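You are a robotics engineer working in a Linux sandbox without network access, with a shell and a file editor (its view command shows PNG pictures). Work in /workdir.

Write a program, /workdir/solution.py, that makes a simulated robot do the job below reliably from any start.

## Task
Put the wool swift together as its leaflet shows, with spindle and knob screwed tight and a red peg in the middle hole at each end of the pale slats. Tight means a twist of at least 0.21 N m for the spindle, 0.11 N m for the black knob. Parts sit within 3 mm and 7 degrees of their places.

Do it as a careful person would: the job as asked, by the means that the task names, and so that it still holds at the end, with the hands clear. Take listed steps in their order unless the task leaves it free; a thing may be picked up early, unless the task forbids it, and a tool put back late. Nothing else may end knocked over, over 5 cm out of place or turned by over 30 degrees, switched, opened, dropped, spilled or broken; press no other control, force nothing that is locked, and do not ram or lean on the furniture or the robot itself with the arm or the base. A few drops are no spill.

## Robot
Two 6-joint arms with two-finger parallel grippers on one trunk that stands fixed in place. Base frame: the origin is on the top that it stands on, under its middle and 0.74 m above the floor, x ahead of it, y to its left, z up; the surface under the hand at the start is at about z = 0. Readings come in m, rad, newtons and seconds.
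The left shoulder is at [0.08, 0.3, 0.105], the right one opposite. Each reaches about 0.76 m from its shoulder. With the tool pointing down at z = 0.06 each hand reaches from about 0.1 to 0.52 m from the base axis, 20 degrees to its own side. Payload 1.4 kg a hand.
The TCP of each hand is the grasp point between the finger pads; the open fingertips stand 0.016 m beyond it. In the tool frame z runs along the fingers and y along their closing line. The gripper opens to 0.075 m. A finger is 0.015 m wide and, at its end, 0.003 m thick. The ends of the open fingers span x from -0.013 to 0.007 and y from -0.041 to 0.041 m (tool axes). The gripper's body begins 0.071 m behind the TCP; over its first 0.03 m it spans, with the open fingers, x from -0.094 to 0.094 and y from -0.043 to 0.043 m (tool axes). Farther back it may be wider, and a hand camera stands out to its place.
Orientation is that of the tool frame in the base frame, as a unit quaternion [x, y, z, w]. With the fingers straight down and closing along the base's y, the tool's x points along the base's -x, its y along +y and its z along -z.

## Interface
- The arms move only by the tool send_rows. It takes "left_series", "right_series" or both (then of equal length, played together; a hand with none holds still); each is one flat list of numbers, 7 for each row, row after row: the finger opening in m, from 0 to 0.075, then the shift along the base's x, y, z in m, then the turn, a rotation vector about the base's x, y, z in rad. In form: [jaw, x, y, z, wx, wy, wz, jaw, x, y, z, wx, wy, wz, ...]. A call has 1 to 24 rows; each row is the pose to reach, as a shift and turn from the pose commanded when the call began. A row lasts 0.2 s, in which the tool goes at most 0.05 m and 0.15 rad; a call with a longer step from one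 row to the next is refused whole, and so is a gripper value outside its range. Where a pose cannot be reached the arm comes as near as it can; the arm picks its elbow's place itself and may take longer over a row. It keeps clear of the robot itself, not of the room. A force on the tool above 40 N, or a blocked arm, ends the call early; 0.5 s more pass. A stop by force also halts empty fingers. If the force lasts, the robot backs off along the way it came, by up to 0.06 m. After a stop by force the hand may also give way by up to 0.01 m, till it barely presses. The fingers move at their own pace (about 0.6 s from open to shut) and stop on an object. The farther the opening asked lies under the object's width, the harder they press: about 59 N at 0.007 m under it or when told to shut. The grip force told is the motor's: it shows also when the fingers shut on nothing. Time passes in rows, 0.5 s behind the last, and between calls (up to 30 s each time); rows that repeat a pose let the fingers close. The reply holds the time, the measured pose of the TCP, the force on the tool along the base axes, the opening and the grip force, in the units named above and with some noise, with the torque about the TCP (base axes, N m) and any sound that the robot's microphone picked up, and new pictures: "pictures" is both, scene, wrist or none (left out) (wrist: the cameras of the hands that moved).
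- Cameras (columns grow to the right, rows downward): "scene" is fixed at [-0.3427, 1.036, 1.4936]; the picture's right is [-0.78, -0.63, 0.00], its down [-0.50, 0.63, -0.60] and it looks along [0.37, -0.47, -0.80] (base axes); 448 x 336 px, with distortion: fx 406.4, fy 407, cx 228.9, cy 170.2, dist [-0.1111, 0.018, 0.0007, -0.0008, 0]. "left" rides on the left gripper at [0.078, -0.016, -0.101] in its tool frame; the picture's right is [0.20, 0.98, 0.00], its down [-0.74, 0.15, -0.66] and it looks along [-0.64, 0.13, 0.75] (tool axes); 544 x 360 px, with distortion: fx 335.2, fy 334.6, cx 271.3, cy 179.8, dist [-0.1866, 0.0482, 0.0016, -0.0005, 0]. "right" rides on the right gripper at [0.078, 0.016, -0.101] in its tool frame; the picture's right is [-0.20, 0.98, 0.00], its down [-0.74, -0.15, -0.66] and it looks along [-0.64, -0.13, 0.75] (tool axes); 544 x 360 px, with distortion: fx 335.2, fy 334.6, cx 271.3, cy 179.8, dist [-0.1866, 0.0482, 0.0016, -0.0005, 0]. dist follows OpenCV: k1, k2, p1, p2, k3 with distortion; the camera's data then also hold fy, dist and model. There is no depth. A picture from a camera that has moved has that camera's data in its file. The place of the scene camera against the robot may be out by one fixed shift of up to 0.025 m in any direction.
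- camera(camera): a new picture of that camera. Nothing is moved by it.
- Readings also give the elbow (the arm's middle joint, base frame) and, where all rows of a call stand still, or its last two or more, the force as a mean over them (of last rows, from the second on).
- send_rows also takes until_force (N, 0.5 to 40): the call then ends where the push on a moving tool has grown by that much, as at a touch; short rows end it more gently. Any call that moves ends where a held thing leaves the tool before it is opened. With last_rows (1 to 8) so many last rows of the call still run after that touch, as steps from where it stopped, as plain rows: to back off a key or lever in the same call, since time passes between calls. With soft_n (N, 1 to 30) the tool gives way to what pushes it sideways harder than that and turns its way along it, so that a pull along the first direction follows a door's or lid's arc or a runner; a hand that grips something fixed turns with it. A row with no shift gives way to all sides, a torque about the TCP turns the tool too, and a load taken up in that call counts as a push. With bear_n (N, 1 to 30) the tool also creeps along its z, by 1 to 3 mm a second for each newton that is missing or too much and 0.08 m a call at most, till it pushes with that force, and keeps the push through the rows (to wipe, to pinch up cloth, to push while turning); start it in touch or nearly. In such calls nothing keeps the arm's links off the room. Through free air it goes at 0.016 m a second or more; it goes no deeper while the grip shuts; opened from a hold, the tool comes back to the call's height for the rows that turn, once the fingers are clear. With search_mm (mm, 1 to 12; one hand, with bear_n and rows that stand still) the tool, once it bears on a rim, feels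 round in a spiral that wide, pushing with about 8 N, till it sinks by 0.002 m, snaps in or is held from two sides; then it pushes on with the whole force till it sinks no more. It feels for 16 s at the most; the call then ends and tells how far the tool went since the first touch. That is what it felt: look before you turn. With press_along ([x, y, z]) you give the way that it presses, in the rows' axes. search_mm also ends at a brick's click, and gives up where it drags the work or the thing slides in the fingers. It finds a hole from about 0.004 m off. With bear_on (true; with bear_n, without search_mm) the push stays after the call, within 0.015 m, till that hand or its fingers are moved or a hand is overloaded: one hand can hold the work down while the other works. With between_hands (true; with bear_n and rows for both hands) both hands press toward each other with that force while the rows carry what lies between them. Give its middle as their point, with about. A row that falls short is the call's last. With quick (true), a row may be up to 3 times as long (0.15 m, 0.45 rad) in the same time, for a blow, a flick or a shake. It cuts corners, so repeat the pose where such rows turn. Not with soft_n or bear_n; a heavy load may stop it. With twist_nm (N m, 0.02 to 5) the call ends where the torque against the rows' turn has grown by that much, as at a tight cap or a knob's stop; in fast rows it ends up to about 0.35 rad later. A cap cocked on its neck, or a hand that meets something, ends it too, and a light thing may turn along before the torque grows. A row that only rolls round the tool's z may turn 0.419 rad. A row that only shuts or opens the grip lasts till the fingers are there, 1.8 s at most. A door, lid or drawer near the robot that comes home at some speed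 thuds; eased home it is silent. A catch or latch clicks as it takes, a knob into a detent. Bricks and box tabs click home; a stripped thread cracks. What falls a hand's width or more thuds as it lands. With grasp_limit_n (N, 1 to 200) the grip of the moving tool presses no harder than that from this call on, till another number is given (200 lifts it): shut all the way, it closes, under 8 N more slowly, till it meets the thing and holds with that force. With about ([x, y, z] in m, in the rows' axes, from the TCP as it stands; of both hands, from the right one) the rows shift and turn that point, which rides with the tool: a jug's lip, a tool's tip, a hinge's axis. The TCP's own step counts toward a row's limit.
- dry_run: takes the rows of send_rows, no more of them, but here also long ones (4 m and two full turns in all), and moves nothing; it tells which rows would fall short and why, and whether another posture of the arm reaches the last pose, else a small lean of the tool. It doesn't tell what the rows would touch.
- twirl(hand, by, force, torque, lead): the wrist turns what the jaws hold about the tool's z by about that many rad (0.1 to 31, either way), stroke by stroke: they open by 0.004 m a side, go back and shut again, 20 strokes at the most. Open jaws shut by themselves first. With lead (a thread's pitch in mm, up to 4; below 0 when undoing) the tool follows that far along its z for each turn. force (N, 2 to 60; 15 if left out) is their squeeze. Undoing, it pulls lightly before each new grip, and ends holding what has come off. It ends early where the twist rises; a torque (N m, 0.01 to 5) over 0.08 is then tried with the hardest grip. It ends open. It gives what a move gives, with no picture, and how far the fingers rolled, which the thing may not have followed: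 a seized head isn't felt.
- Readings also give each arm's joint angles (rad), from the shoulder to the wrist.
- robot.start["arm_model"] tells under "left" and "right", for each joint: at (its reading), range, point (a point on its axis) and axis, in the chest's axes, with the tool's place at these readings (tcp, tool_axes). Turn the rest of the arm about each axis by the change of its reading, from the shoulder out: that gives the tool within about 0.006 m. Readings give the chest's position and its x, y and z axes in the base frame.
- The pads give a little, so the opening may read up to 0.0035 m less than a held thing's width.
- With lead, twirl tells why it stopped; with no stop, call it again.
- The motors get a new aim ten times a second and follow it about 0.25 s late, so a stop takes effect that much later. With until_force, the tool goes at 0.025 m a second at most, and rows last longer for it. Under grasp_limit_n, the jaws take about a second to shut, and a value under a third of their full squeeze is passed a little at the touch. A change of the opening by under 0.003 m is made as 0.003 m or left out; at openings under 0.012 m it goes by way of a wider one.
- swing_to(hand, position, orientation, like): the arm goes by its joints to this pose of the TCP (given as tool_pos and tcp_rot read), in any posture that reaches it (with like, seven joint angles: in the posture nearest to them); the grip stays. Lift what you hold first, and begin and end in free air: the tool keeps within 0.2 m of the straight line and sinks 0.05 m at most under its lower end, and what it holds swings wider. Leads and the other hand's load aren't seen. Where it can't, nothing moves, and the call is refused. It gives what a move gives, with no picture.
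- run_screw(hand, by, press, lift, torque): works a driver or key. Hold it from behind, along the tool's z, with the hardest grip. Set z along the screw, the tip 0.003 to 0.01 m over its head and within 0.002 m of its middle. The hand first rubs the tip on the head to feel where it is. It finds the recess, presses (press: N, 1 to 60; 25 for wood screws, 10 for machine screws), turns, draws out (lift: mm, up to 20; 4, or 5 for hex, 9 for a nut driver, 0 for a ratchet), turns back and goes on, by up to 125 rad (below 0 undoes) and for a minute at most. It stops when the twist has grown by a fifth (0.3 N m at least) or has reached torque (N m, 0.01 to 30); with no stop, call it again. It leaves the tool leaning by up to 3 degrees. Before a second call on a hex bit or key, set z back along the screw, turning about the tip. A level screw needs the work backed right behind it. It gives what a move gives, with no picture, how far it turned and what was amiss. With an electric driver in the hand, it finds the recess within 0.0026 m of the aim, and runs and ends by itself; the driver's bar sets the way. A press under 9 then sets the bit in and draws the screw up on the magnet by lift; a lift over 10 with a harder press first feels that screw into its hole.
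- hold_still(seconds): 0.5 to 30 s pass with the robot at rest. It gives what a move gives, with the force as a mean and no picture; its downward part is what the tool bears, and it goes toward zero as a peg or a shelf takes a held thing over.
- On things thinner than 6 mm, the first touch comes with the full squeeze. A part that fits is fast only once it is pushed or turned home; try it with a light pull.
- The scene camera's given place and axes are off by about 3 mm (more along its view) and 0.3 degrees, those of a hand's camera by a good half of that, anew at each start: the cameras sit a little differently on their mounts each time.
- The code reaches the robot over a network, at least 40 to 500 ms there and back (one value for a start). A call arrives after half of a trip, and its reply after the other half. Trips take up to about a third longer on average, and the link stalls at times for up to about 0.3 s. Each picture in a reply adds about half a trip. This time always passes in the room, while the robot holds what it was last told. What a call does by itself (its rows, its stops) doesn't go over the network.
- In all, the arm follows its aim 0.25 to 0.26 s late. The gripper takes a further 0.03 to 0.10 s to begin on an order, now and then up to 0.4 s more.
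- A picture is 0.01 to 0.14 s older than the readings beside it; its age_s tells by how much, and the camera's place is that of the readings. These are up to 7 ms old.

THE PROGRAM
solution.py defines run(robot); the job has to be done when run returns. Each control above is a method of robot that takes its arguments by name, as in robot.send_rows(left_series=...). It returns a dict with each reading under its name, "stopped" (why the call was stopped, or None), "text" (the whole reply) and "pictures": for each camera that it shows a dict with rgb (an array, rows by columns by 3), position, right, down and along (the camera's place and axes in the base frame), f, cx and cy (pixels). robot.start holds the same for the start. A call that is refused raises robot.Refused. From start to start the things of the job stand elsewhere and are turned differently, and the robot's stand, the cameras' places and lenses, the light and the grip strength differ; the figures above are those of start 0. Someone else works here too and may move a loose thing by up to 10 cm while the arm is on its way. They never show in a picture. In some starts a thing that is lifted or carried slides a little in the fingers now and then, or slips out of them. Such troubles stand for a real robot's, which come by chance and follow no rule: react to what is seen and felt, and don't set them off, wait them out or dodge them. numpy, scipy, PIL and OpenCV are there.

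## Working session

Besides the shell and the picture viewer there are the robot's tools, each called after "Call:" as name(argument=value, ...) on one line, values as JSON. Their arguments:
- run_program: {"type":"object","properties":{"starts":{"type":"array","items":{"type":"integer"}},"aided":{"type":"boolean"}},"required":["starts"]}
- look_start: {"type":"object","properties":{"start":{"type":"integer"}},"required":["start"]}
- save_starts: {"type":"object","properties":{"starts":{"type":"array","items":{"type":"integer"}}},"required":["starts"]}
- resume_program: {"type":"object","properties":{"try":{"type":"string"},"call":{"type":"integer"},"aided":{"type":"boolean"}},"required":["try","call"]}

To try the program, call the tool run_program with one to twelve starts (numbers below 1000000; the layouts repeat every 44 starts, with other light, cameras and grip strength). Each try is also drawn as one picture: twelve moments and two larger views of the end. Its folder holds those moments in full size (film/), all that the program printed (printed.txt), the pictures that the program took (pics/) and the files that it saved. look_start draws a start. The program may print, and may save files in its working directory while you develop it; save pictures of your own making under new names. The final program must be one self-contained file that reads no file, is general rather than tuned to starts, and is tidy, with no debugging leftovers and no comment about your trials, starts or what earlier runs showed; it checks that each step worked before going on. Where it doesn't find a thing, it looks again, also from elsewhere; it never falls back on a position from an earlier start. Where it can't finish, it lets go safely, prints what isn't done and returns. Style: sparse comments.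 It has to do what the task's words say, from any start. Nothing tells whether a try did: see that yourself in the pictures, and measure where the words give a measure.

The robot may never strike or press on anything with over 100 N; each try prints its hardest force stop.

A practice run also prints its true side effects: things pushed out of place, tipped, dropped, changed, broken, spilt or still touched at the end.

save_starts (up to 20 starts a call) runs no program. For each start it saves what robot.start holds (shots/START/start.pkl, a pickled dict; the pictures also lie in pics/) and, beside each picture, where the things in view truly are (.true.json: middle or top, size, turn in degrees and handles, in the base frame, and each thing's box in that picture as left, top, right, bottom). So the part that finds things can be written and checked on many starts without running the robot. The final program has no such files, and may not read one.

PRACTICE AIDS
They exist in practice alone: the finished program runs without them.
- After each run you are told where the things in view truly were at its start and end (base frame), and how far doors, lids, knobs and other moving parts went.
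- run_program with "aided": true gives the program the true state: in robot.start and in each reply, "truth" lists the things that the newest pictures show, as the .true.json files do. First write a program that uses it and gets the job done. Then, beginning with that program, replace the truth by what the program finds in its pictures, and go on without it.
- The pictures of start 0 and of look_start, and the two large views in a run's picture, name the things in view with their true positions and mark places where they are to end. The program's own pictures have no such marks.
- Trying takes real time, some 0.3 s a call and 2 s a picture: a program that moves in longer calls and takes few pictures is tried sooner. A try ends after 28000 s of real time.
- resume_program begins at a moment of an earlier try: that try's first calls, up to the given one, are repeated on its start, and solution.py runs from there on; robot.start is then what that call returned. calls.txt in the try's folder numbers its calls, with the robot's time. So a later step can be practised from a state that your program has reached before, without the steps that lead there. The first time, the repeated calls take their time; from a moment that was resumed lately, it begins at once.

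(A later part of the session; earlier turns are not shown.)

```bash
cd /workdir; cat src/06_find.py; sed -n 1,364p src/05_world.py
```

```text
# ---------------------------------------------------------------- finding things anew

CELL = 0.004
ASKEW = spread(4, 4)
TABLE = np.stack(np.meshgrid(np.arange(-0.06, 0.76, CELL), np.arange(-0.72, 0.84, CELL), [0], indexing="ij"), -1)[:, :, 0]
IN_REACH = np.min([norm(TABLE - foot(side), axis=2) for side in SIDES.values()], 0) < 0.72


def stencil(points, yaw):
    """Weights that answer to a patch of this outline, seen from above, and to its surroundings."""
    corners = (points @ turn(Z * yaw).T)[:, 1::-1] / CELL
    half = np.ceil(abs(corners).max(0)).astype(int) + 4
    patch = np.zeros(2 * half[::-1] + 1, np.uint8)
    cv2.fillConvexPoly(patch, cv2.convexHull(np.round((corners + half) * 8).astype(np.int32)), 1, shift=3)
    away = cv2.distanceTransform(1 - patch, cv2.DIST_L2, 3)
    border = (away > 1.2) & (away < 4)
    return (patch / patch.sum() - border / border.sum()).astype(np.float32)


def guesses(world, shape, rest, views, height=0.0):
    """Places at some height over the table where the colours suggest this shape, the likeliest first."""
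    points = apply(rest, shape.edges[shape.edges[:, 13] > 0, :3])
    points = points[points[:, 2] < 0.05]
    size = np.ptp(points, axis=0)[:2]
    yaws = np.arange(0, np.pi, 0.02 / size.max()) if size.max() > 1.3 * size.min() else [0]
    stencils = [(yaw, stencil(points, yaw)) for yaw in (np.arange(-2, 3) * 0.04 if shape is LEAFLET else yaws)]
    found = []
    for view in views:
        P = apply(inv(view.T), TABLE + Z * (height + points[:, 2].mean() * (shape is not LEAFLET)))
        seen = view.shows(P) & (lookup(view.open, view.pixels(P) / 4) > 0.9) & (IN_REACH | (size.max() > 0.2))
        if not seen.any():
            continue
        crop = tuple(slice(i.min(), i.max() + 1) for i in np.nonzero(seen))
        P, seen = P[crop], seen[crop]
        tint = lookup(view.colour(shape.colour), view.pixels(P)) * seen
        for body in world.bodies():
            behind = 2 if body.shape.colour == shape.colour else 1
            tint[tint > 0.2] *= ~hidden(body.shape.solids @ inv(body.T) @ view.T, behind * P[tint > 0.2])
        image = ((tint - 0.4) * seen).astype(np.float32)
        scores = np.array([cv2.filter2D(image, -1, weights, borderType=cv2.BORDER_CONSTANT) for _, weights in stencils])
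        best = scores.max(0)
        found += [(best[i, j], view, flat(*TABLE[crop][i, j, :2], stencils[scores[:, i, j].argmax()][0]))
                  for i, j in zip(*np.nonzero((best == cv2.dilate(best, np.ones((9, 9)))) & (best > 0.28)))]
    return [guess[1:] for guess in sorted(found, key=lambda guess: -guess[0])]


def propped(world, shape, T):
    """The pose T on the table, raised and tilted so that the shape lies on top of the known things."""
    centres, middle, lifts = apply(T, shape.balls[:, :3]), shape.middle(T), np.arange(0, 0.08, 0.002)
    touching = clearance(centres + lifts[:, None, None] * Z, world.boxes([world.leaflet]), shape.balls[:, 3], 0.01) < 0
    needed = (touching * (lifts[:, None] + 0.002)).max(0) - (centres[:, 2] - shape.balls[:, 3])
    slopes = np.array(list(itertools.product(np.arange(-25, 26) * 0.025, repeat=2)))
    heights = (needed - slopes @ (centres - middle)[:, :2].T).max(1)
    best = np.argmin(heights + 0.003 * norm(slopes, axis=1))
    return pose(middle + Z * max(heights[best], 0), between(Z, unit(np.r_[-slopes[best], 1]))) @ pose(-middle) @ T


def merit(fit):
    """How much a fit speaks for or against a thing being there."""
    if fit is None:
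        return 0
    score = np.sqrt(fit.count) * (fit.support - 0.65 - 0.5 * max(0.8 - fit.tint, 0))
    return score if score > 0 else max(score, -3) * ramp(fit.share, 0.15, 0.6)


def vet(world, shape, options, views, first=None, level=True):
    """Fits the likeliest of some poses in one view and hears the others on it: its merit and pose."""
    def fit(view, T, sd):
        A, relative = adjoint(pose(R=T[:3, :3].T)), inv(view.T) @ T
        B = adjoint(inv(relative))
        cov = A @ np.diag(np.square(sd if level else sd + ASKEW)) @ A.T
        cov += B @ view.doubt @ B.T * (0.2 if view is first else 2)
        return match(view, shape, relative, cov, world.hiders(view), world.rng)

    T, score = options[0], 0
    if first:
        best = max((fit(first, T, np.array([0.006, 0.006, 0.001, 0.01, 0.01, 0.12])) for T in options), key=merit)
        if merit(best) <= 0:
            return 0, None
        T, score = first.T @ best.T, merit(best)
        if level:
            nearest = min(options, key=lambda option: norm(option - T))
            spot = first.T[:3, 3] + (T - first.T)[:3, 3] * (nearest - first.T)[2, 3] / (T - first.T)[2, 3]
            T = pose(spot, between(T[:3, :3] @ nearest[2, :3], Z) @ T[:3, :3])
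    return score + sum(merit(fit(view, T, spread(1.5, 1.5))) for view in views if view is not first), T


def candidates(world, shapes, rest, height, views, near, reach):
    """The well-founded poses of shapes of one outline that lie in one way at about one height."""
    tried, turns = [], 1 if abs(rest[2, 2]) > 0.8 else 2 if shapes[0] is PEG or not len(shapes[0].flanks) else 12
    for view, T in guesses(world, shapes[0], rest, views, height):
        close = [good for spot, good in tried if norm(spot - T[:3, 3]) < 0.03]
        if any(close) or len(close) > 1 or len(tried) > 30 or near is not None and norm(T[:2, 3] - near) > reach:
            continue
        options = [T @ flat(0, 0, 2 * np.pi * k / turns) @ rest for k in range(turns)]
        if height:
            lying, options = shapes[0].middle(options[0]), [propped(world, shapes[0], T) for T in options]
            if not max(0.004, height - 0.016) < (shapes[0].middle(options[0]) - lying)[2] < height + 0.016:
                continue
        results = [(*vet(world, shape, options, views, view, not height), shape) for shape in shapes]
        tried.append((T[:3, 3], max(score for score, _, _ in results) > 0.8))
        yield from ((score - 0.5 * bool(height), T, shape, bool(height)) for score, T, shape in results if score > 0.8)


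def find(world, bodies, views, near=None, reach=9.0, fallen=False):
    """Looks for those of the bodies, all of one outline, whose place is not known; fallen ones may lie anyhow."""
    missing = [body for body in bodies if not body.known]
    if not missing:
        return
    shapes = list(dict.fromkeys(body.shape for body in missing))
    ways = list(itertools.product(shapes[0].rests, (0, 0.015, 0.04, 0.065))) if fallen else [(shapes[0].rests[0], 0)]
    ways += [(perch, 0) for perch in shapes[0].perches]
    found = [entry for rest, height in ways for entry in candidates(world, shapes, rest, height, views, near, reach)]
    found.sort(key=lambda entry: (near is not None and 8 * norm(entry[1][:2, 3] - near)) - entry[0])
    world.verdicts = found  # dev
    for _, T, shape, askew in found:
        body = next((body for body in missing if body.shape is shape and not body.known), None)
        overlap = -clearance(apply(T, shape.balls[:, :3]), world.boxes(), shape.balls[:, 3], 0).mean()
        if body and (overlap < (0.002 if len(shape.flanks) else 0.001) or shape is LEAFLET):
            body.reset(None, T, ON_TABLE + (askew or shape in (SPINDLE, LEAFLET)) * ASKEW)
            world.tidy(body)


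def overturned(world, view, body):
    """The pose of a slat or knob if it looks more like lying the other way up, else None."""
    middle = pose(Z * (body.shape.edges[:, 2].max() / 2))
    poses = [body.T, body.T @ middle @ pose(R=turn(X * np.pi)) @ inv(middle)]
    fits = [match(view, body.shape, inv(view.T) @ T, np.diag(spread(0.5, 0.5) ** 2), world.hiders(view, body), world.rng)
            for T in poses]
    upright, inverted = (fit.support if fit else 0 for fit in fits)
    world.flip = upright, inverted  # dev
    return poses[1] if inverted > upright + 0.06 else None


def find_fitted(world, body, places, views):
    """Looks for a body in the likeliest of some places, each given as a parent and a pose on it."""
    places = [(parent, local) for parent, local in places if parent.known
              and all(norm((other.T - parent.T @ local)[:3, 3]) > 0.003 for other in world.bodies()
                      if other.shape is body.shape)]
    scores = [vet(world, body.shape, [parent.T @ local], views)[0] for parent, local in places]
    if max(scores, default=0) > 0.8:
        body.reset(*places[np.argmax(scores)], spread(0.6, 2))


def refind(world, body, views):
    """Looks close by for a thing that is gone from its place on the table."""
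    last, body.known = body.T, False
    find(world, [body], views, last[:2, 3], 0.16)
    found, body.known = body.known, True
    if not len(body.shape.flanks):
        body.local = min(spins(body.shape, body.T), key=lambda T: norm(T - last))
    return found


def respin(world, body, view):
    """Looks for a part that has swivelled in the fingers, or for a slat swung round with all that rides on it."""
    start, firm, results = body.local, world.P.copy(), []
    if body.held:
        body.loosen(SLIDE * 1.5, body.parent.T)
    else:
        body.loosen(np.r_[np.zeros(5), 0.12] + PUSH * (body.parent is None))
    for angle in np.arange(-6, 7) * 0.25:
        body.local = pose(R=turn(Y * angle / 2)) @ start if body.held else start @ flat(0, 0, angle)
        score = merit(world.fit(view, body))
        if score > 0.8:
            score += sum(merit(world.fit(view, rider)) for rider in world.bodies() if rider.parent is body)
            results.append((score - abs(angle), body.local))
    body.local = max(results, key=lambda result: result[0], default=(0, start))[1]
    if not results:
        world.P = firm
    return bool(results)


def survey_clutter(world, views):
    """How high other things stand on the table: the space that no view sees the table through."""
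    floor = TABLE[::2, ::2]
    heights = np.zeros(floor.shape[:2])
    i, j = np.indices(heights.shape).reshape(2, -1)
    for z in np.arange(CELL, 0.2, 2 * CELL):
        foreign = np.zeros(len(i))
        for view in views:
            if len(i):
                P = apply(inv(view.T), floor[i, j] + Z * z)
                u = view.pixels(P)[None]
                seen = view.shows(P) & (lookup(view.open, u / 4)[0] > 0.9)
                keep = ~seen | (lookup(view.colour("table"), u)[0] < 0.5)
                i, j, foreign, seen, P = i[keep], j[keep], foreign[keep], seen[keep], P[keep]
                foreign[seen] += ~hidden(world.hiders(view) - (0, 0, 0, 0.008), P[seen] * 2)
        i, j = i[foreign > 0], j[foreign > 0]
        heights[i, j] = z
    return heights


def find_pegs(world, views):
    """Finds which way round the block lies, and the pegs and spindle that stand in it."""
    ways = [world.block.T @ flat(0, 0, yaw) for yaw in (0, np.pi)]
    world.block.local = max(ways, key=lambda T: sum(vet(world, PEG, [T @ hole], views)[0] for hole in BLOCK_PEGS[2:]))
    for peg, hole in zip(world.pegs, BLOCK_PEGS):
        peg.reset(world.block, hole, spread(0.4, 1))


def find_all(world, views):
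    """Finds the things group by group; each group tells better where the cameras were for the next."""
    find(world, [world.leaflet], views)
    doubt, seen = world.P.copy(), {view: {world.leaflet: None} for view in views}
    for bodies in ([world.block], [world.base, world.cross], [world.lower, world.upper]):
        find(world, bodies, views)
        if world.block in bodies and world.block.known:
            find_pegs(world, views)
        world.reconcile(seen, 2)
    # Large corrections leave the filter too sure of itself.
    world.P = 0.99 * world.P + 0.01 * doubt
    world.reconcile({view: {} for view in views}, 1)
    find_fitted(world, world.spindle, [(world.block, BLOCK_SPINDLE)], views)
    for bodies in ([world.spindle], world.discs, [world.knob]):
        find(world, bodies, views)
# ---------------------------------------------------------------- what is where

class Filter:
    """One Kalman filter over the errors of both arms, their cameras and every part."""

    def __init__(self):
        self.P, self.nodes = np.zeros((0, 0)), []

    def enter(self, node, cov):
        node.filter, node.at = self, slice(len(self.P), len(self.P) + len(cov))
        self.P = block_diag(self.P, cov)
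        self.nodes.append(node)

    def relative(self, node, to):
        """The pose of a node in the axes of another or of the base, and how it depends on the errors."""
        if to is None:
            return node.T, node.gain()
        T = inv(to.T) @ node.T
        return T, node.gain() - adjoint(inv(T)) @ to.gain()

    def covariance(self, node, to):
        G = self.relative(node, to)[1]
        return G @ self.P @ G.T + 1e-12 * np.eye(6)

    def update(self, node, to, found, information):
        """Takes in a fit that has already weighed the prior against its information."""
        G = self.relative(node, to)[1]
        PG, S = self.P @ G.T, self.covariance(node, to)
        for _ in range(2):
            step = PG @ np.linalg.solve(S, untwist(inv(self.relative(node, to)[0]) @ found))
            for other in self.nodes:
                other.shift(step[other.at])
        S = S + np.diag(spread(0.06, 0.04) ** 2)
        self.P = self.P - PG @ np.linalg.solve(np.eye(6) + information @ S, information) @ PG.T
        self.P = (self.P + self.P.T) / 2

    def expect(self, node, to, T, sd):
        """Takes in that a node has the pose T, as far as the deviations sd say."""
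        now, information = self.relative(node, to)[0], np.diag(1 / np.square(sd))
        weight = information + np.linalg.inv(self.covariance(node, to))
        self.update(node, to, now @ twist(np.linalg.solve(weight, information @ untwist(inv(now) @ T))),
                    information)

    def mix(self, rows, G, noise=0.0):
        """Replaces some errors by a mix of the others, plus fresh noise."""
        F = np.eye(len(self.P))
        F[rows] = G
        self.P = F @ self.P @ F.T
        self.P[rows, rows] += noise


class Body:
    """A rigid thing that rests on the table, rides on another thing or is held in a hand."""

    def __init__(self, filter, name, shape=None):
        self.name, self.shape = name, shape
        self.parent, self.local = None, np.eye(4)
        self.known, self.missed, self.handled, self.seat = False, False, False, None
        filter.enter(self, np.zeros((6, 6)))

    @property
    def T(self):
        return self.local if self.parent is None else self.parent.T @ self.local

    @property
    def held(self):
        return isinstance(self.parent, Arm)

    @property
    def lost(self):
        return not self.held and (self.missed or not self.known)

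    def gain(self):
        G = np.zeros((6, len(self.filter.P)))
        G[:, self.at] = np.eye(6)
        return G if self.parent is None else G + adjoint(inv(self.local)) @ self.parent.gain()

    def shift(self, step):
        self.local = self.local @ twist(step)

    def attach(self, parent):
        self.local, G = self.filter.relative(self, parent)
        self.parent = parent
        self.filter.mix(self.at, G)

    def loosen(self, sd, frame=None):
        """Adds doubt along and about the axes of a frame, or the base's axes through this body."""
        A = adjoint(inv(self.T) @ (pose(self.T[:3, 3]) if frame is None else frame))
        self.filter.P[self.at, self.at] += A * np.square(sd) @ A.T

    def reset(self, parent, local, sd):
        self.parent, self.local, self.known, self.missed = parent, local, True, False
        self.filter.mix(self.at, 0)
        self.loosen(sd, parent and parent.T @ pose(local[:3, 3]))

    def root(self):
        return self.parent.root() if isinstance(self.parent, Body) else self


class Arm:
    """An arm whose true posture differs from its readings by errors that the cameras reveal."""

    # The errors: the foot's pose, then for each joint an offset, a scale, give under the
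    # hand's weight, backlash, and a wobble that is new after each move.
    WOBBLE = np.array([3.0, 1.4, 0.8, 1.6, 2.2, 5.0]) * MM
    SPREAD = np.r_[1.5, 1.5, 2, 9, 9, 9, 7, 7, 7, 40, 40, 40, np.full(6, 5), 0, 1.5, 1.5, 10, 15, 10,
                   1.5, 0.5, 1.5, 1.5, 2.5, 3, WOBBLE / MM] * MM
    TYPICAL = {2: 0.002, 4: -0.013, 7: 0.007, 21: 0.006, 22: 0.01, 24: -0.003}

    def __init__(self, filter, name, start):
        self.name, self.side = name, SIDES[name]
        self.q = self.home = self.angles(start)
        # At the start the fingertips are nearly where they are read, whatever the angles' errors.
        tip, tied = forward(self.side, self.q)[:3, 3], np.eye(len(self.SPREAD))
        tied[:3, 3:6] = np.cross(tip - foot(self.side), np.eye(3)).T
        tied[:3, 6:12] = -jacobian(self.side, self.q, tip)[:3]
        self.errors, self.play = tied[:, list(self.TYPICAL)] @ list(self.TYPICAL.values()), np.zeros(6)
        self.prior = tied * self.SPREAD ** 2 @ tied.T
        filter.enter(self, self.prior)
        self.camera, self.table_tone = Body(filter, name + " camera"), None
        self.load, self.hold = None, None

    def angles(self, reply):
        q = np.array(reply[self.name + "_joint angles"])[[0, 1, 3, 4, 5, 6]]
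        q = (q - np.pi / 2 * np.array([0, 0, 1, 1, 1, 0])) * (-self.side, 1, 1, 1, self.side, self.side)
        tip = forward(self.side, q)[:3, 3]
        J = jacobian(self.side, q, tip)[:3]
        return q + J.T @ np.linalg.solve(J @ J.T + 0.01 * np.eye(3), reply[self.name + "_tool_pos"] - tip)

    def read(self, reply):
        q = self.angles(reply)
        self.play = np.clip(self.play + (q - self.q) / 0.004, -1, 1)
        kept, rows = np.exp(-abs(q - self.q) / 0.05), slice(self.at.stop - 6, self.at.stop)
        self.errors[-6:] *= kept
        self.filter.mix(rows, np.eye(len(self.filter.P))[rows] * kept[:, None],
                        np.diag(self.WOBBLE ** 2 * (1 - kept ** 2)))
        self.q, self.gap = q, reply[self.name + "_finger_gap"]
        self.force, self.torque = reply[self.name + "_wrist_force"], reply[self.name + "_wrist_torque"]
        self.shift(0)

    def terms(self, q):
        weight = -12 * jacobian(self.side, q, apply(forward(self.side, q), (-0.04, 0, -0.13)))[2]
        return np.array([np.ones(6), q - self.home, weight, self.play, np.ones(6)])

    def bend(self, q):
        return (self.terms(q) * self.errors[6:].reshape(-1, 6)).sum(0)

    def shift(self, step):
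        self.errors = self.errors + step
        self.stand = pose(foot(self.side)) @ twist(self.errors[:6]) @ pose(-foot(self.side))
        self.posture = self.q + self.bend(self.q)
        self.T, self.sensitivity = self.stand @ forward(self.side, self.posture), None

    def solve(self, T):
        return inverse(self.side, inv(self.stand) @ T)

    def leeway(self, q):
        return leeway(q - self.posture + self.q)

    def limbs(self, posture):
        F = self.stand @ frames(self.side, posture)
        return [(UPPER_ARM, F[2]), (FOREARM, F[3]), (HAND, F[6])]

    def solids(self):
        """What the arm hides from the other arm's camera."""
        (_, elbow), (_, wrist), _ = self.limbs(self.posture)
        return np.vstack([UPPER_ARM.solids @ inv(elbow), FOREARM.solids @ inv(wrist),
                          np.vstack([HAND.solids[:2], hand_solids(self.gap)]) @ inv(self.T)])

    def gain(self):
        if self.sensitivity is None:
            T = forward(self.side, self.posture)
            J = adjoint(pose(R=T[:3, :3].T)) @ jacobian(self.side, self.posture, T[:3, 3])
            self.sensitivity = np.hstack([adjoint(inv(T) @ pose(foot(self.side)))]
                                         + [J * term for term in self.terms(self.q)])
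        G = np.zeros((6, len(self.filter.P)))
        G[:, self.at] = self.sensitivity
        return G


FREE = 10.0
PUSH = np.array([0.005, 0.005, 0.0003, 0.003, 0.003, 0.04])
SLIDE = np.array([0.003, 0.0005, 0.003, 0.02, 0.08, 0.02])
ON_TABLE = np.array([0.02, 0.02, 0.0001, 0.001, 0.001, 0.1])


class World(Filter):
    """The arms and the things on the table, kept up to date from the hand cameras."""

    def __init__(self, start):
        super().__init__()
        self.rng = np.random.default_rng(0)
        self.arms = [Arm(self, name, start) for name in SIDES]
        self.base, self.cross = Body(self, "base slat", BASE), Body(self, "cross slat", CROSS)
        self.lower, self.upper = Body(self, "lower pale slat", LOWER), Body(self, "upper pale slat", UPPER)
        self.spindle, self.knob = Body(self, "spindle", SPINDLE), Body(self, "knob", KNOB)
        self.discs = [Body(self, "disc", DISC) for _ in range(2)]
        self.pegs = [Body(self, "peg", PEG) for _ in range(4)]
        self.block, self.leaflet = Body(self, "block", BLOCK), Body(self, "leaflet", LEAFLET)
        self.heights, self.clutter = None, None
        self.trace = []  # dev
        self.read(start)
        for arm in self.arms:
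            mount = inv(forward(arm.side, arm.q)) @ View(start["pictures"][arm.name]).given
            arm.camera.reset(arm, mount, np.zeros(6))
            arm.camera.loosen(np.r_[1.1 * MM, 1.1 * MM, 2.2 * MM, np.ones(3) * 0.2 * DEG], arm.camera.T)

    def read(self, reply):
        self.reply = reply
        for arm in self.arms:
            arm.read(reply)

    def moment(self):
        return self.reply, [arm.play for arm in self.arms]

    def recall(self, reply, plays):
        self.read(reply)
        for arm, arm.play in zip(self.arms, plays):
            arm.shift(0)

    def other(self, arm):
        return self.arms[arm is self.arms[0]]

    def bodies(self):
        return [node for node in self.nodes
                if isinstance(node, Body) and node.shape and node.known and node.root().known]

    def boxes(self, but=()):
        return [box for body in self.bodies() if body not in but for box in body.shape.placed(body.T)]

    def tidy(self, body=None):
        """Takes a body that has turned up out of the clutter, and works out the distances to the rest."""
        if self.heights is not None:
            if body:
                self.heights[clearance(TABLE[::2, ::2], body.shape.placed(body.T)) < 0.025] = 0
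            full = self.heights[..., None] >= np.arange(CELL / 2, 0.28, 2 * CELL)
            self.clutter = ndimage.distance_transform_edt(~full, 2 * CELL) - CELL

    def reinterpret(self, body, other_way):
        """Takes in that a part looks upside down; an untouched slat is then rather its twin."""
        twin = {self.base: self.cross, self.cross: self.base, self.lower: self.upper, self.upper: self.lower}.get(body)
        if twin and twin.known and not (twin.handled or body.handled) and body.T[2, 2] > 0.9:
            other_way = twin.T
            twin.reset(None, body.T, ON_TABLE / 4)
        body.reset(None, other_way, ON_TABLE / 4)

    def hiders(self, view, but=None):
        """The solids that may hide something in a view, in its camera's axes."""
        return np.vstack([view.hand] + [body.shape.solids @ inv(body.T) @ view.T
                                        for body in self.bodies() if body is not but])

    def develop(self, arm, picture):
        view = View(picture)
        view.arm, view.moment = arm, self.moment()
        self.situate(view)
        view.develop(view.T, self.hiders(view), arm.table_tone)
        return view

    def situate(self, view):
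        """Gives a view the present estimate of its camera's pose."""
        camera = view.arm.camera
        view.T, view.doubt = camera.T, self.covariance(camera, None)
        view.hand = np.vstack([hand_solids(view.arm.gap) @ camera.local, self.other(view.arm).solids() @ view.T])

    def gauge(self, view):
        """Places the camera on the hand by the outline of its empty fingers."""
        arm, camera = view.arm, view.arm.camera
        fit = match(view, fingers(arm.gap), inv(camera.local), self.covariance(arm, camera),
                    view.hand[:0], self.rng)
        if fit and fit.support > 0.7:
            self.update(arm, camera, fit.T, fit.information)
            self.situate(view)

    def jostle(self):
        """Allows for the swift having been pushed, and for its parts having shifted in their play."""
        self.base.loosen(PUSH / 3)
        for body in self.bodies():
            if body.seat:
                local = body.seat.local
                spin = heading(body.local) - heading(local) if body is self.lower else 0
                body.reset(body.parent, local @ flat(0, 0, spin), body.seat.play)

    def fit(self, view, body, offset=None):
        """Fits a body within its doubt; an edge in front of its own colour or between fingers need not show."""
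        fit = match(view, body.shape, inv(view.T) @ body.T, self.covariance(body, view.arm.camera),
                    self.hiders(view, body), self.rng, offset)
        alike = [other.shape.solids @ inv(other.T) @ view.T for other in self.bodies()
                 if other is not body and other.shape.colour == body.shape.colour] + [view.hand] * body.held
        if fit and alike:
            backed = hidden(np.vstack(alike), 1.3 * apply(fit.T, fit.E[:, :3]))
            fit.support = np.average(fit.hits, weights=(1 + fit.rim) * np.maximum(fit.hits, 1 - 0.7 * backed))
        return fit

    def spot(self, view, body):
        """Fits a body where it is believed to be, or nearby if it has been pushed or has slid in the fingers."""
        def loosen(share):
            self.P, link = firm.copy(), body
            while link is not root:
                link.loosen(link.seat.play * share if link.seat else spread(0.5, 1) * share)
                link = link.parent
            root.loosen(*((SLIDE * share, root.parent.T) if root.parent else (PUSH * share,)))

        fit, root, firm = self.fit(view, body), body.root(), self.P
        if fit and fit.count > 40 and (fit.support < 0.8 or fit.surprise > 30) and body is not self.leaflet:
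            loosen(1)
            again = self.fit(view, body)
            if again and again.support > 0.75 and again.tint > 0.5 and grade(again) > grade(fit) + 0.1:
                loosen(min(np.sqrt(again.surprise), 1))
                again = self.fit(view, body, untwist(inv(body.T) @ view.T @ again.T))
                if again:
                    again.moved = True  # dev
                    return again
            self.P = firm
        return fit

    def observe(self, view, but=()):
        """Fits all known things that the view should show, the plainest first; returns the good fits."""
        camera, waiting, seen = view.arm.camera, [], {}
        view.fits = {}  # dev
        self.situate(view)
        for body in self.bodies():
            T = inv(view.T) @ body.T
            if body not in but and view.shows(apply(T, body.shape.balls[:, :3]), -20).any():
                waiting.append((Sighting(view, body.shape, T, view.hand).count, body))
        view.missed = []
        for _, body in sorted(waiting, key=lambda entry: -entry[0]):
            fit = self.spot(view, body)
            view.fits[body] = fit  # dev
            if (fit and fit.surprise < 50 - 32 * fit.vague
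                    and fit.support > (0.55 + 0.28 * fit.vague if fit.tint > 0.4 else 0.8)):
                self.update(body, camera, fit.T, fit.information)
                view.T, seen[body], body.missed = camera.T, fit, False
            elif fit and fit.count > 40 and fit.share > 0.2 and fit.support < 0.5:
                view.missed.append(body)
                body.missed = True
        self.situate(view)
        return seen

    def reconcile(self, seen, sweeps):
        """Observes earlier views, the richest first, for what has not been seen in them yet."""
        def wealth(view):
            return sum(Sighting(view, body.shape, inv(view.T) @ body.T, view.hand).share ** 2
                       for body in self.bodies() if not len(body.shape.flanks) and body not in seen[view])

        now = self.moment()
        for view in sorted(seen, key=wealth, reverse=True) * sweeps:
            self.recall(*view.moment)
            seen[view].update(self.observe(view, seen[view]))
        for view in seen:
            self.recall(*view.moment)
            self.situate(view)
        self.recall(*now)

    def distrust(self, view, seen):
        """Observes a view again, on the chance that the arm's errors are wrong and not all the missed things."""
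        firm, missed = self.P.copy(), view.missed
        self.P[view.arm.at, view.arm.at] += view.arm.prior / 2
        for body in self.bodies():
            if body.parent is None:
                body.loosen(ON_TABLE / 4)
        found = self.observe(view, seen)
        if not found:
            self.P, view.missed = firm, missed
        return found
```

```bash
cd /workdir; cat src/01_math.py; cat tmp/ed.py; cat src/08_motion.py
```

```text
"""Assembles the wool swift. Lengths are in m, poses are 4 x 4 matrices in the base frame."""
import contextlib
import copy
import functools
import itertools
from collections import namedtuple

import cv2
import numpy as np
from numpy.linalg import norm
from scipy import ndimage
from scipy.linalg import block_diag
from scipy.sparse.csgraph import dijkstra
from scipy.spatial import ConvexHull
from scipy.spatial.transform import Rotation

X, Y, Z = np.eye(3)
MM = 0.001
DEG = np.pi / 180


class Trouble(Exception):
    """A step could not be done as planned."""


class Blocked(Trouble):
    """There is no free way to a pose."""


class Stopped(Trouble):
    """A move ended before its goal."""


# ---------------------------------------------------------------- geometry

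def turn(v):
    return cv2.Rodrigues(np.array(v, float))[0]


def rotvec(R):
    return Rotation.from_matrix(R).as_rotvec()


def pose(p=(0, 0, 0), R=np.eye(3)):
    T = np.eye(4)
    T[:3, :3], T[:3, 3] = R, p
    return T


def flat(x, y, yaw=0.0, z=0.0):
    return pose((x, y, z), turn(Z * yaw))


def inv(T):
    return pose(-T[:3, :3].T @ T[:3, 3], T[:3, :3].T)


def apply(T, P):
    return np.asarray(P) @ T[:3, :3].T + T[:3, 3]


def twist(v):
    return pose(v[:3], turn(v[3:]))


def untwist(T):
    return np.r_[T[:3, 3], rotvec(T[:3, :3])]


def adjoint(T):
    A = np.zeros((6, 6))
    A[:3, :3] = A[3:, 3:] = T[:3, :3]
    A[:3, 3:] = np.cross(T[:3, 3], T[:3, :3].T).T
    return A


def raised(T, dz):
    return pose(Z * dz) @ T


def displaced(T, before):
    return norm((T - before)[:3, 3]) > 0.015 or norm((T - before)[:3, 0]) > 0.2


def about(axis, angles, lead=0.0):
    """Turns about the z of a frame, rising by lead for each radian."""
    return axis @ np.array([flat(0, 0, angle, angle * lead) for angle in angles]) @ inv(axis)


def heading(T, axis=0):
    return np.arctan2(T[1, axis], T[0, axis])


def wrap(a, period=2 * np.pi):
    return (a + period / 2) % period - period / 2


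def clockwise(start, T):
    """How far a pose has turned clockwise, up to three quarters of a turn."""
    return wrap(heading(start) - heading(T) - 1.5) + 1.5


def unit(v):
    return v / (norm(v, axis=-1, keepdims=True) + 1e-12)


def between(a, b):
    """The shortest rotation that takes direction a to b."""
    w = np.cross(a, b)
    return turn(unit(w) * np.arctan2(norm(w), a @ b))


def spread(shift, angle):
    """Standard deviations of a pose, given in mm and degrees."""
    return np.r_[np.ones(3) * shift * MM, np.ones(3) * angle * DEG]

def sub(path, old, new):
    s=open('/workdir/src/'+path).read()
    assert s.count(old)==1, (path, s.count(old), old[:60])
    open('/workdir/src/'+path,'w').write(s.replace(old,new))
def span(path, a, b, new):
    s=open('/workdir/src/'+path).read(); i=s.index(a); j=s.index(b,i) if b else len(s)
    open('/workdir/src/'+path,'w').write(s[:i]+new+s[j:])
# ---------------------------------------------------------------- moving

class Driver:
    """Sends the arms along paths of true postures, leading each joint by what its friction holds back."""

    SAG = np.array([0, 6, 2, 0, 0, 0]) * MM
    DRAG = np.array([7, 14, 13, 12, 11, 11]) * MM
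    STIFFNESS = np.array([80, 80, 80, 10, 10, 10])

    def __init__(self, robot, world):
        self.robot, self.world = robot, world
        for arm in world.arms:
            arm.jaw, arm.drag = 0.075, self.DRAG.copy()
            arm.doubt = np.tile(np.diag([0.0, 0.003 ** 2]), (6, 1, 1))
            self.relax(arm)

    def call(self, name, **options):
        try:
            reply = getattr(self.robot, name)(**options)
        except self.robot.Refused as refusal:
            raise Trouble("the robot refused a move: %s" % refusal) from None
        self.world.read(reply)
        return reply

    def look(self, arm):
        picture = self.robot.camera(camera=arm.name)["pictures"][arm.name]
        return self.world.develop(arm, picture)

    def aims(self, arm, postures, push=0.0):
        """The commands that take the joints through some postures, and how far each ran since it turned."""
        aims, run, last = [], np.zeros(6), arm.q
        for posture, push in zip(postures, np.broadcast_to(push, len(postures))):
            step = posture - arm.bend(posture - arm.posture + arm.q) - last
            step *= abs(step) > 0.001
            run, last = step + run * (run * step >= 0), last + step
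            bearing = push and push * jacobian(arm.side, last, forward(arm.side, last)[:3, 3])[2] / self.STIFFNESS
            aims.append(np.clip(last - self.SAG + arm.drag * np.sign(run) - bearing, LOW + 0.03, HIGH - 0.03))
        return aims, run

    def send(self, aims, **options):
        """Plays rows of commanded postures, for one arm or both; returns the reply and whether all ran."""
        paths = np.array([[arm.aim, *rows] for arm, rows in aims.items()]).transpose(1, 0, 2)
        rows, pace = [], 0.3 if options.get("quick") else 0.8
        for a, b in zip(paths, paths[1:]):
            n = int(max(self.strides(arm.side, *ends) for arm, *ends in zip(aims, a, b)) * pace) + 1
            rows += list(np.linspace(a, b, n + 1)[1:])
        for first in range(0, len(rows), 24):
            series = {}
            for arm, path in zip(aims, np.array(rows[first:first + 24]).transpose(1, 0, 2)):
                start, arm.aim = forward(arm.side, arm.aim), path[-1]
                series[arm.name + "_series"] = [
                    float(v) for T in forward(arm.side, path)
                    for v in (arm.jaw, *(T - start)[:3, 3], *rotvec(T[:3, :3] @ start[:3, :3].T))]
            reply = self.call("send_rows", **series, **options)
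            if reply["stopped"] or "out of reach" in reply["text"]:
                for arm in aims:
                    self.relax(arm)
                return reply, False
        return reply, True

    @staticmethod
    def strides(side, a, b):
        """How many rows a straight joint move takes at a brisk pace."""
        T = forward(side, np.linspace(a, b, 9))
        turns = norm(rotvec(T[1:, :3, :3] @ T[:-1, :3, :3].transpose(0, 2, 1)), axis=1)
        return 8 * max(norm(np.diff(T[:, :3, 3], axis=0), axis=1).max() / 0.038, turns.max() / 0.115)

    def relax(self, arm):
        """Takes the command to be where the arm rests, when it is not known."""
        arm.aim = arm.q - self.SAG
        arm.doubt[:, 0, 0] += 0.015 ** 2

    def follow(self, paths, touching=False, push=0.0, **options):
        """Moves along rows of postures; in the air it learns from where the joints come to rest."""
        plans = {arm: self.aims(arm, path, push) for arm, path in paths.items()}
        before = {arm: arm.q for arm in paths}
        reply, done = self.send({arm: aims + aims[-1:] for arm, (aims, _) in plans.items()}, **options)
        if not done:
            raise Stopped(reply["stopped"] or "a pose was out of reach")
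        for arm, (aims, run) in plans.items():
            way = np.sign(run) * (abs(run) > 0.009)
            miss = arm.q - (aims[-1] + self.SAG - arm.drag * way)
            if not touching:
                gone = min(norm(arm.q - before[arm]), 1)
                P = arm.doubt + np.diag([0.0007 ** 2 + 0.012 ** 2 * gone, 0.003 ** 2 * gone])
                H = np.c_[abs(way), -way]
                PH = np.einsum("nij,nj->ni", P, H)
                K = PH / ((PH * H).sum(1) + 0.0025 ** 2 + (0.004 * gone) ** 2)[:, None]
                arm.doubt = P - K[:, :, None] * PH[:, None]
                arm.aim = arm.aim + K[:, 0] * miss
                arm.drag = np.clip(arm.drag + K[:, 1] * miss, 0.003, 0.03)
        return reply

    def paced(self, sides, corners, speed=1.0):
        """Rows along straight joint moves, easing in and out of each, for one or more arms at once."""
        rows = []
        for a, b in zip(corners, corners[1:]):
            n = int(max(map(self.strides, sides, a, b)) / speed) + 2
            pace = np.minimum(np.minimum(np.arange(n) + 1, n - np.arange(n)) / 2, 1)
            rows += [np.add(a, t * np.subtract(b, a)) for t in np.cumsum(pace) / pace.sum()]
        return np.array(rows).transpose(1, 0, 2)

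    def swing(self, goals):
        arms = list(goals)
        rows = self.paced([arm.side for arm in arms], [[arm.posture for arm in arms], list(goals.values())])
        self.follow(dict(zip(arms, rows)))

    def balls(self, arm):
        balls = hand_balls(arm.side, arm.gap if arm.load else max(arm.gap, arm.jaw))
        if arm.load:
            held = arm.load.shape.balls
            balls = np.vstack([balls, np.c_[apply(arm.load.local, held[:, :3]), held[:, 3]]])
        return balls

    def posture(self, arm, T):
        q = arm.solve(T)
        if np.min(arm.leeway(q)) < 0:
            raise Trouble("the %s hand cannot reach that far" % arm.name)
        return q

    def travel(self, arm, goal):
        """Goes round the obstacles to a posture."""
        corners = Space(self.world, arm, [arm.load]).route(goal, self.balls(arm), self.world.rng)
        self.follow({arm: self.paced([arm.side], [[q] for q in corners], 0.8 if arm.load else 1)[0]})

    def straight(self, arm, T, step):
        shift, spin = (T - arm.T)[:3, 3], rotvec(T[:3, :3] @ arm.T[:3, :3].T)
        n = int(max(norm(shift) / step, norm(spin) / step / 4)) + 1
        return self.posture(arm, np.array([pose(arm.T[:3, 3] + shift * t, turn(spin * t) @ arm.T[:3, :3])
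                                           for t in np.r_[np.arange(1, n), n - 0.25, n] / n]))

    def line(self, arm, T, step=0.012, **options):
        return self.follow({arm: self.straight(arm, T, step)}, **options)

    def jaws(self, arm, opening):
        arm.jaw = float(np.clip(opening, 0, 0.075))
        self.send({arm: [arm.aim]})
```

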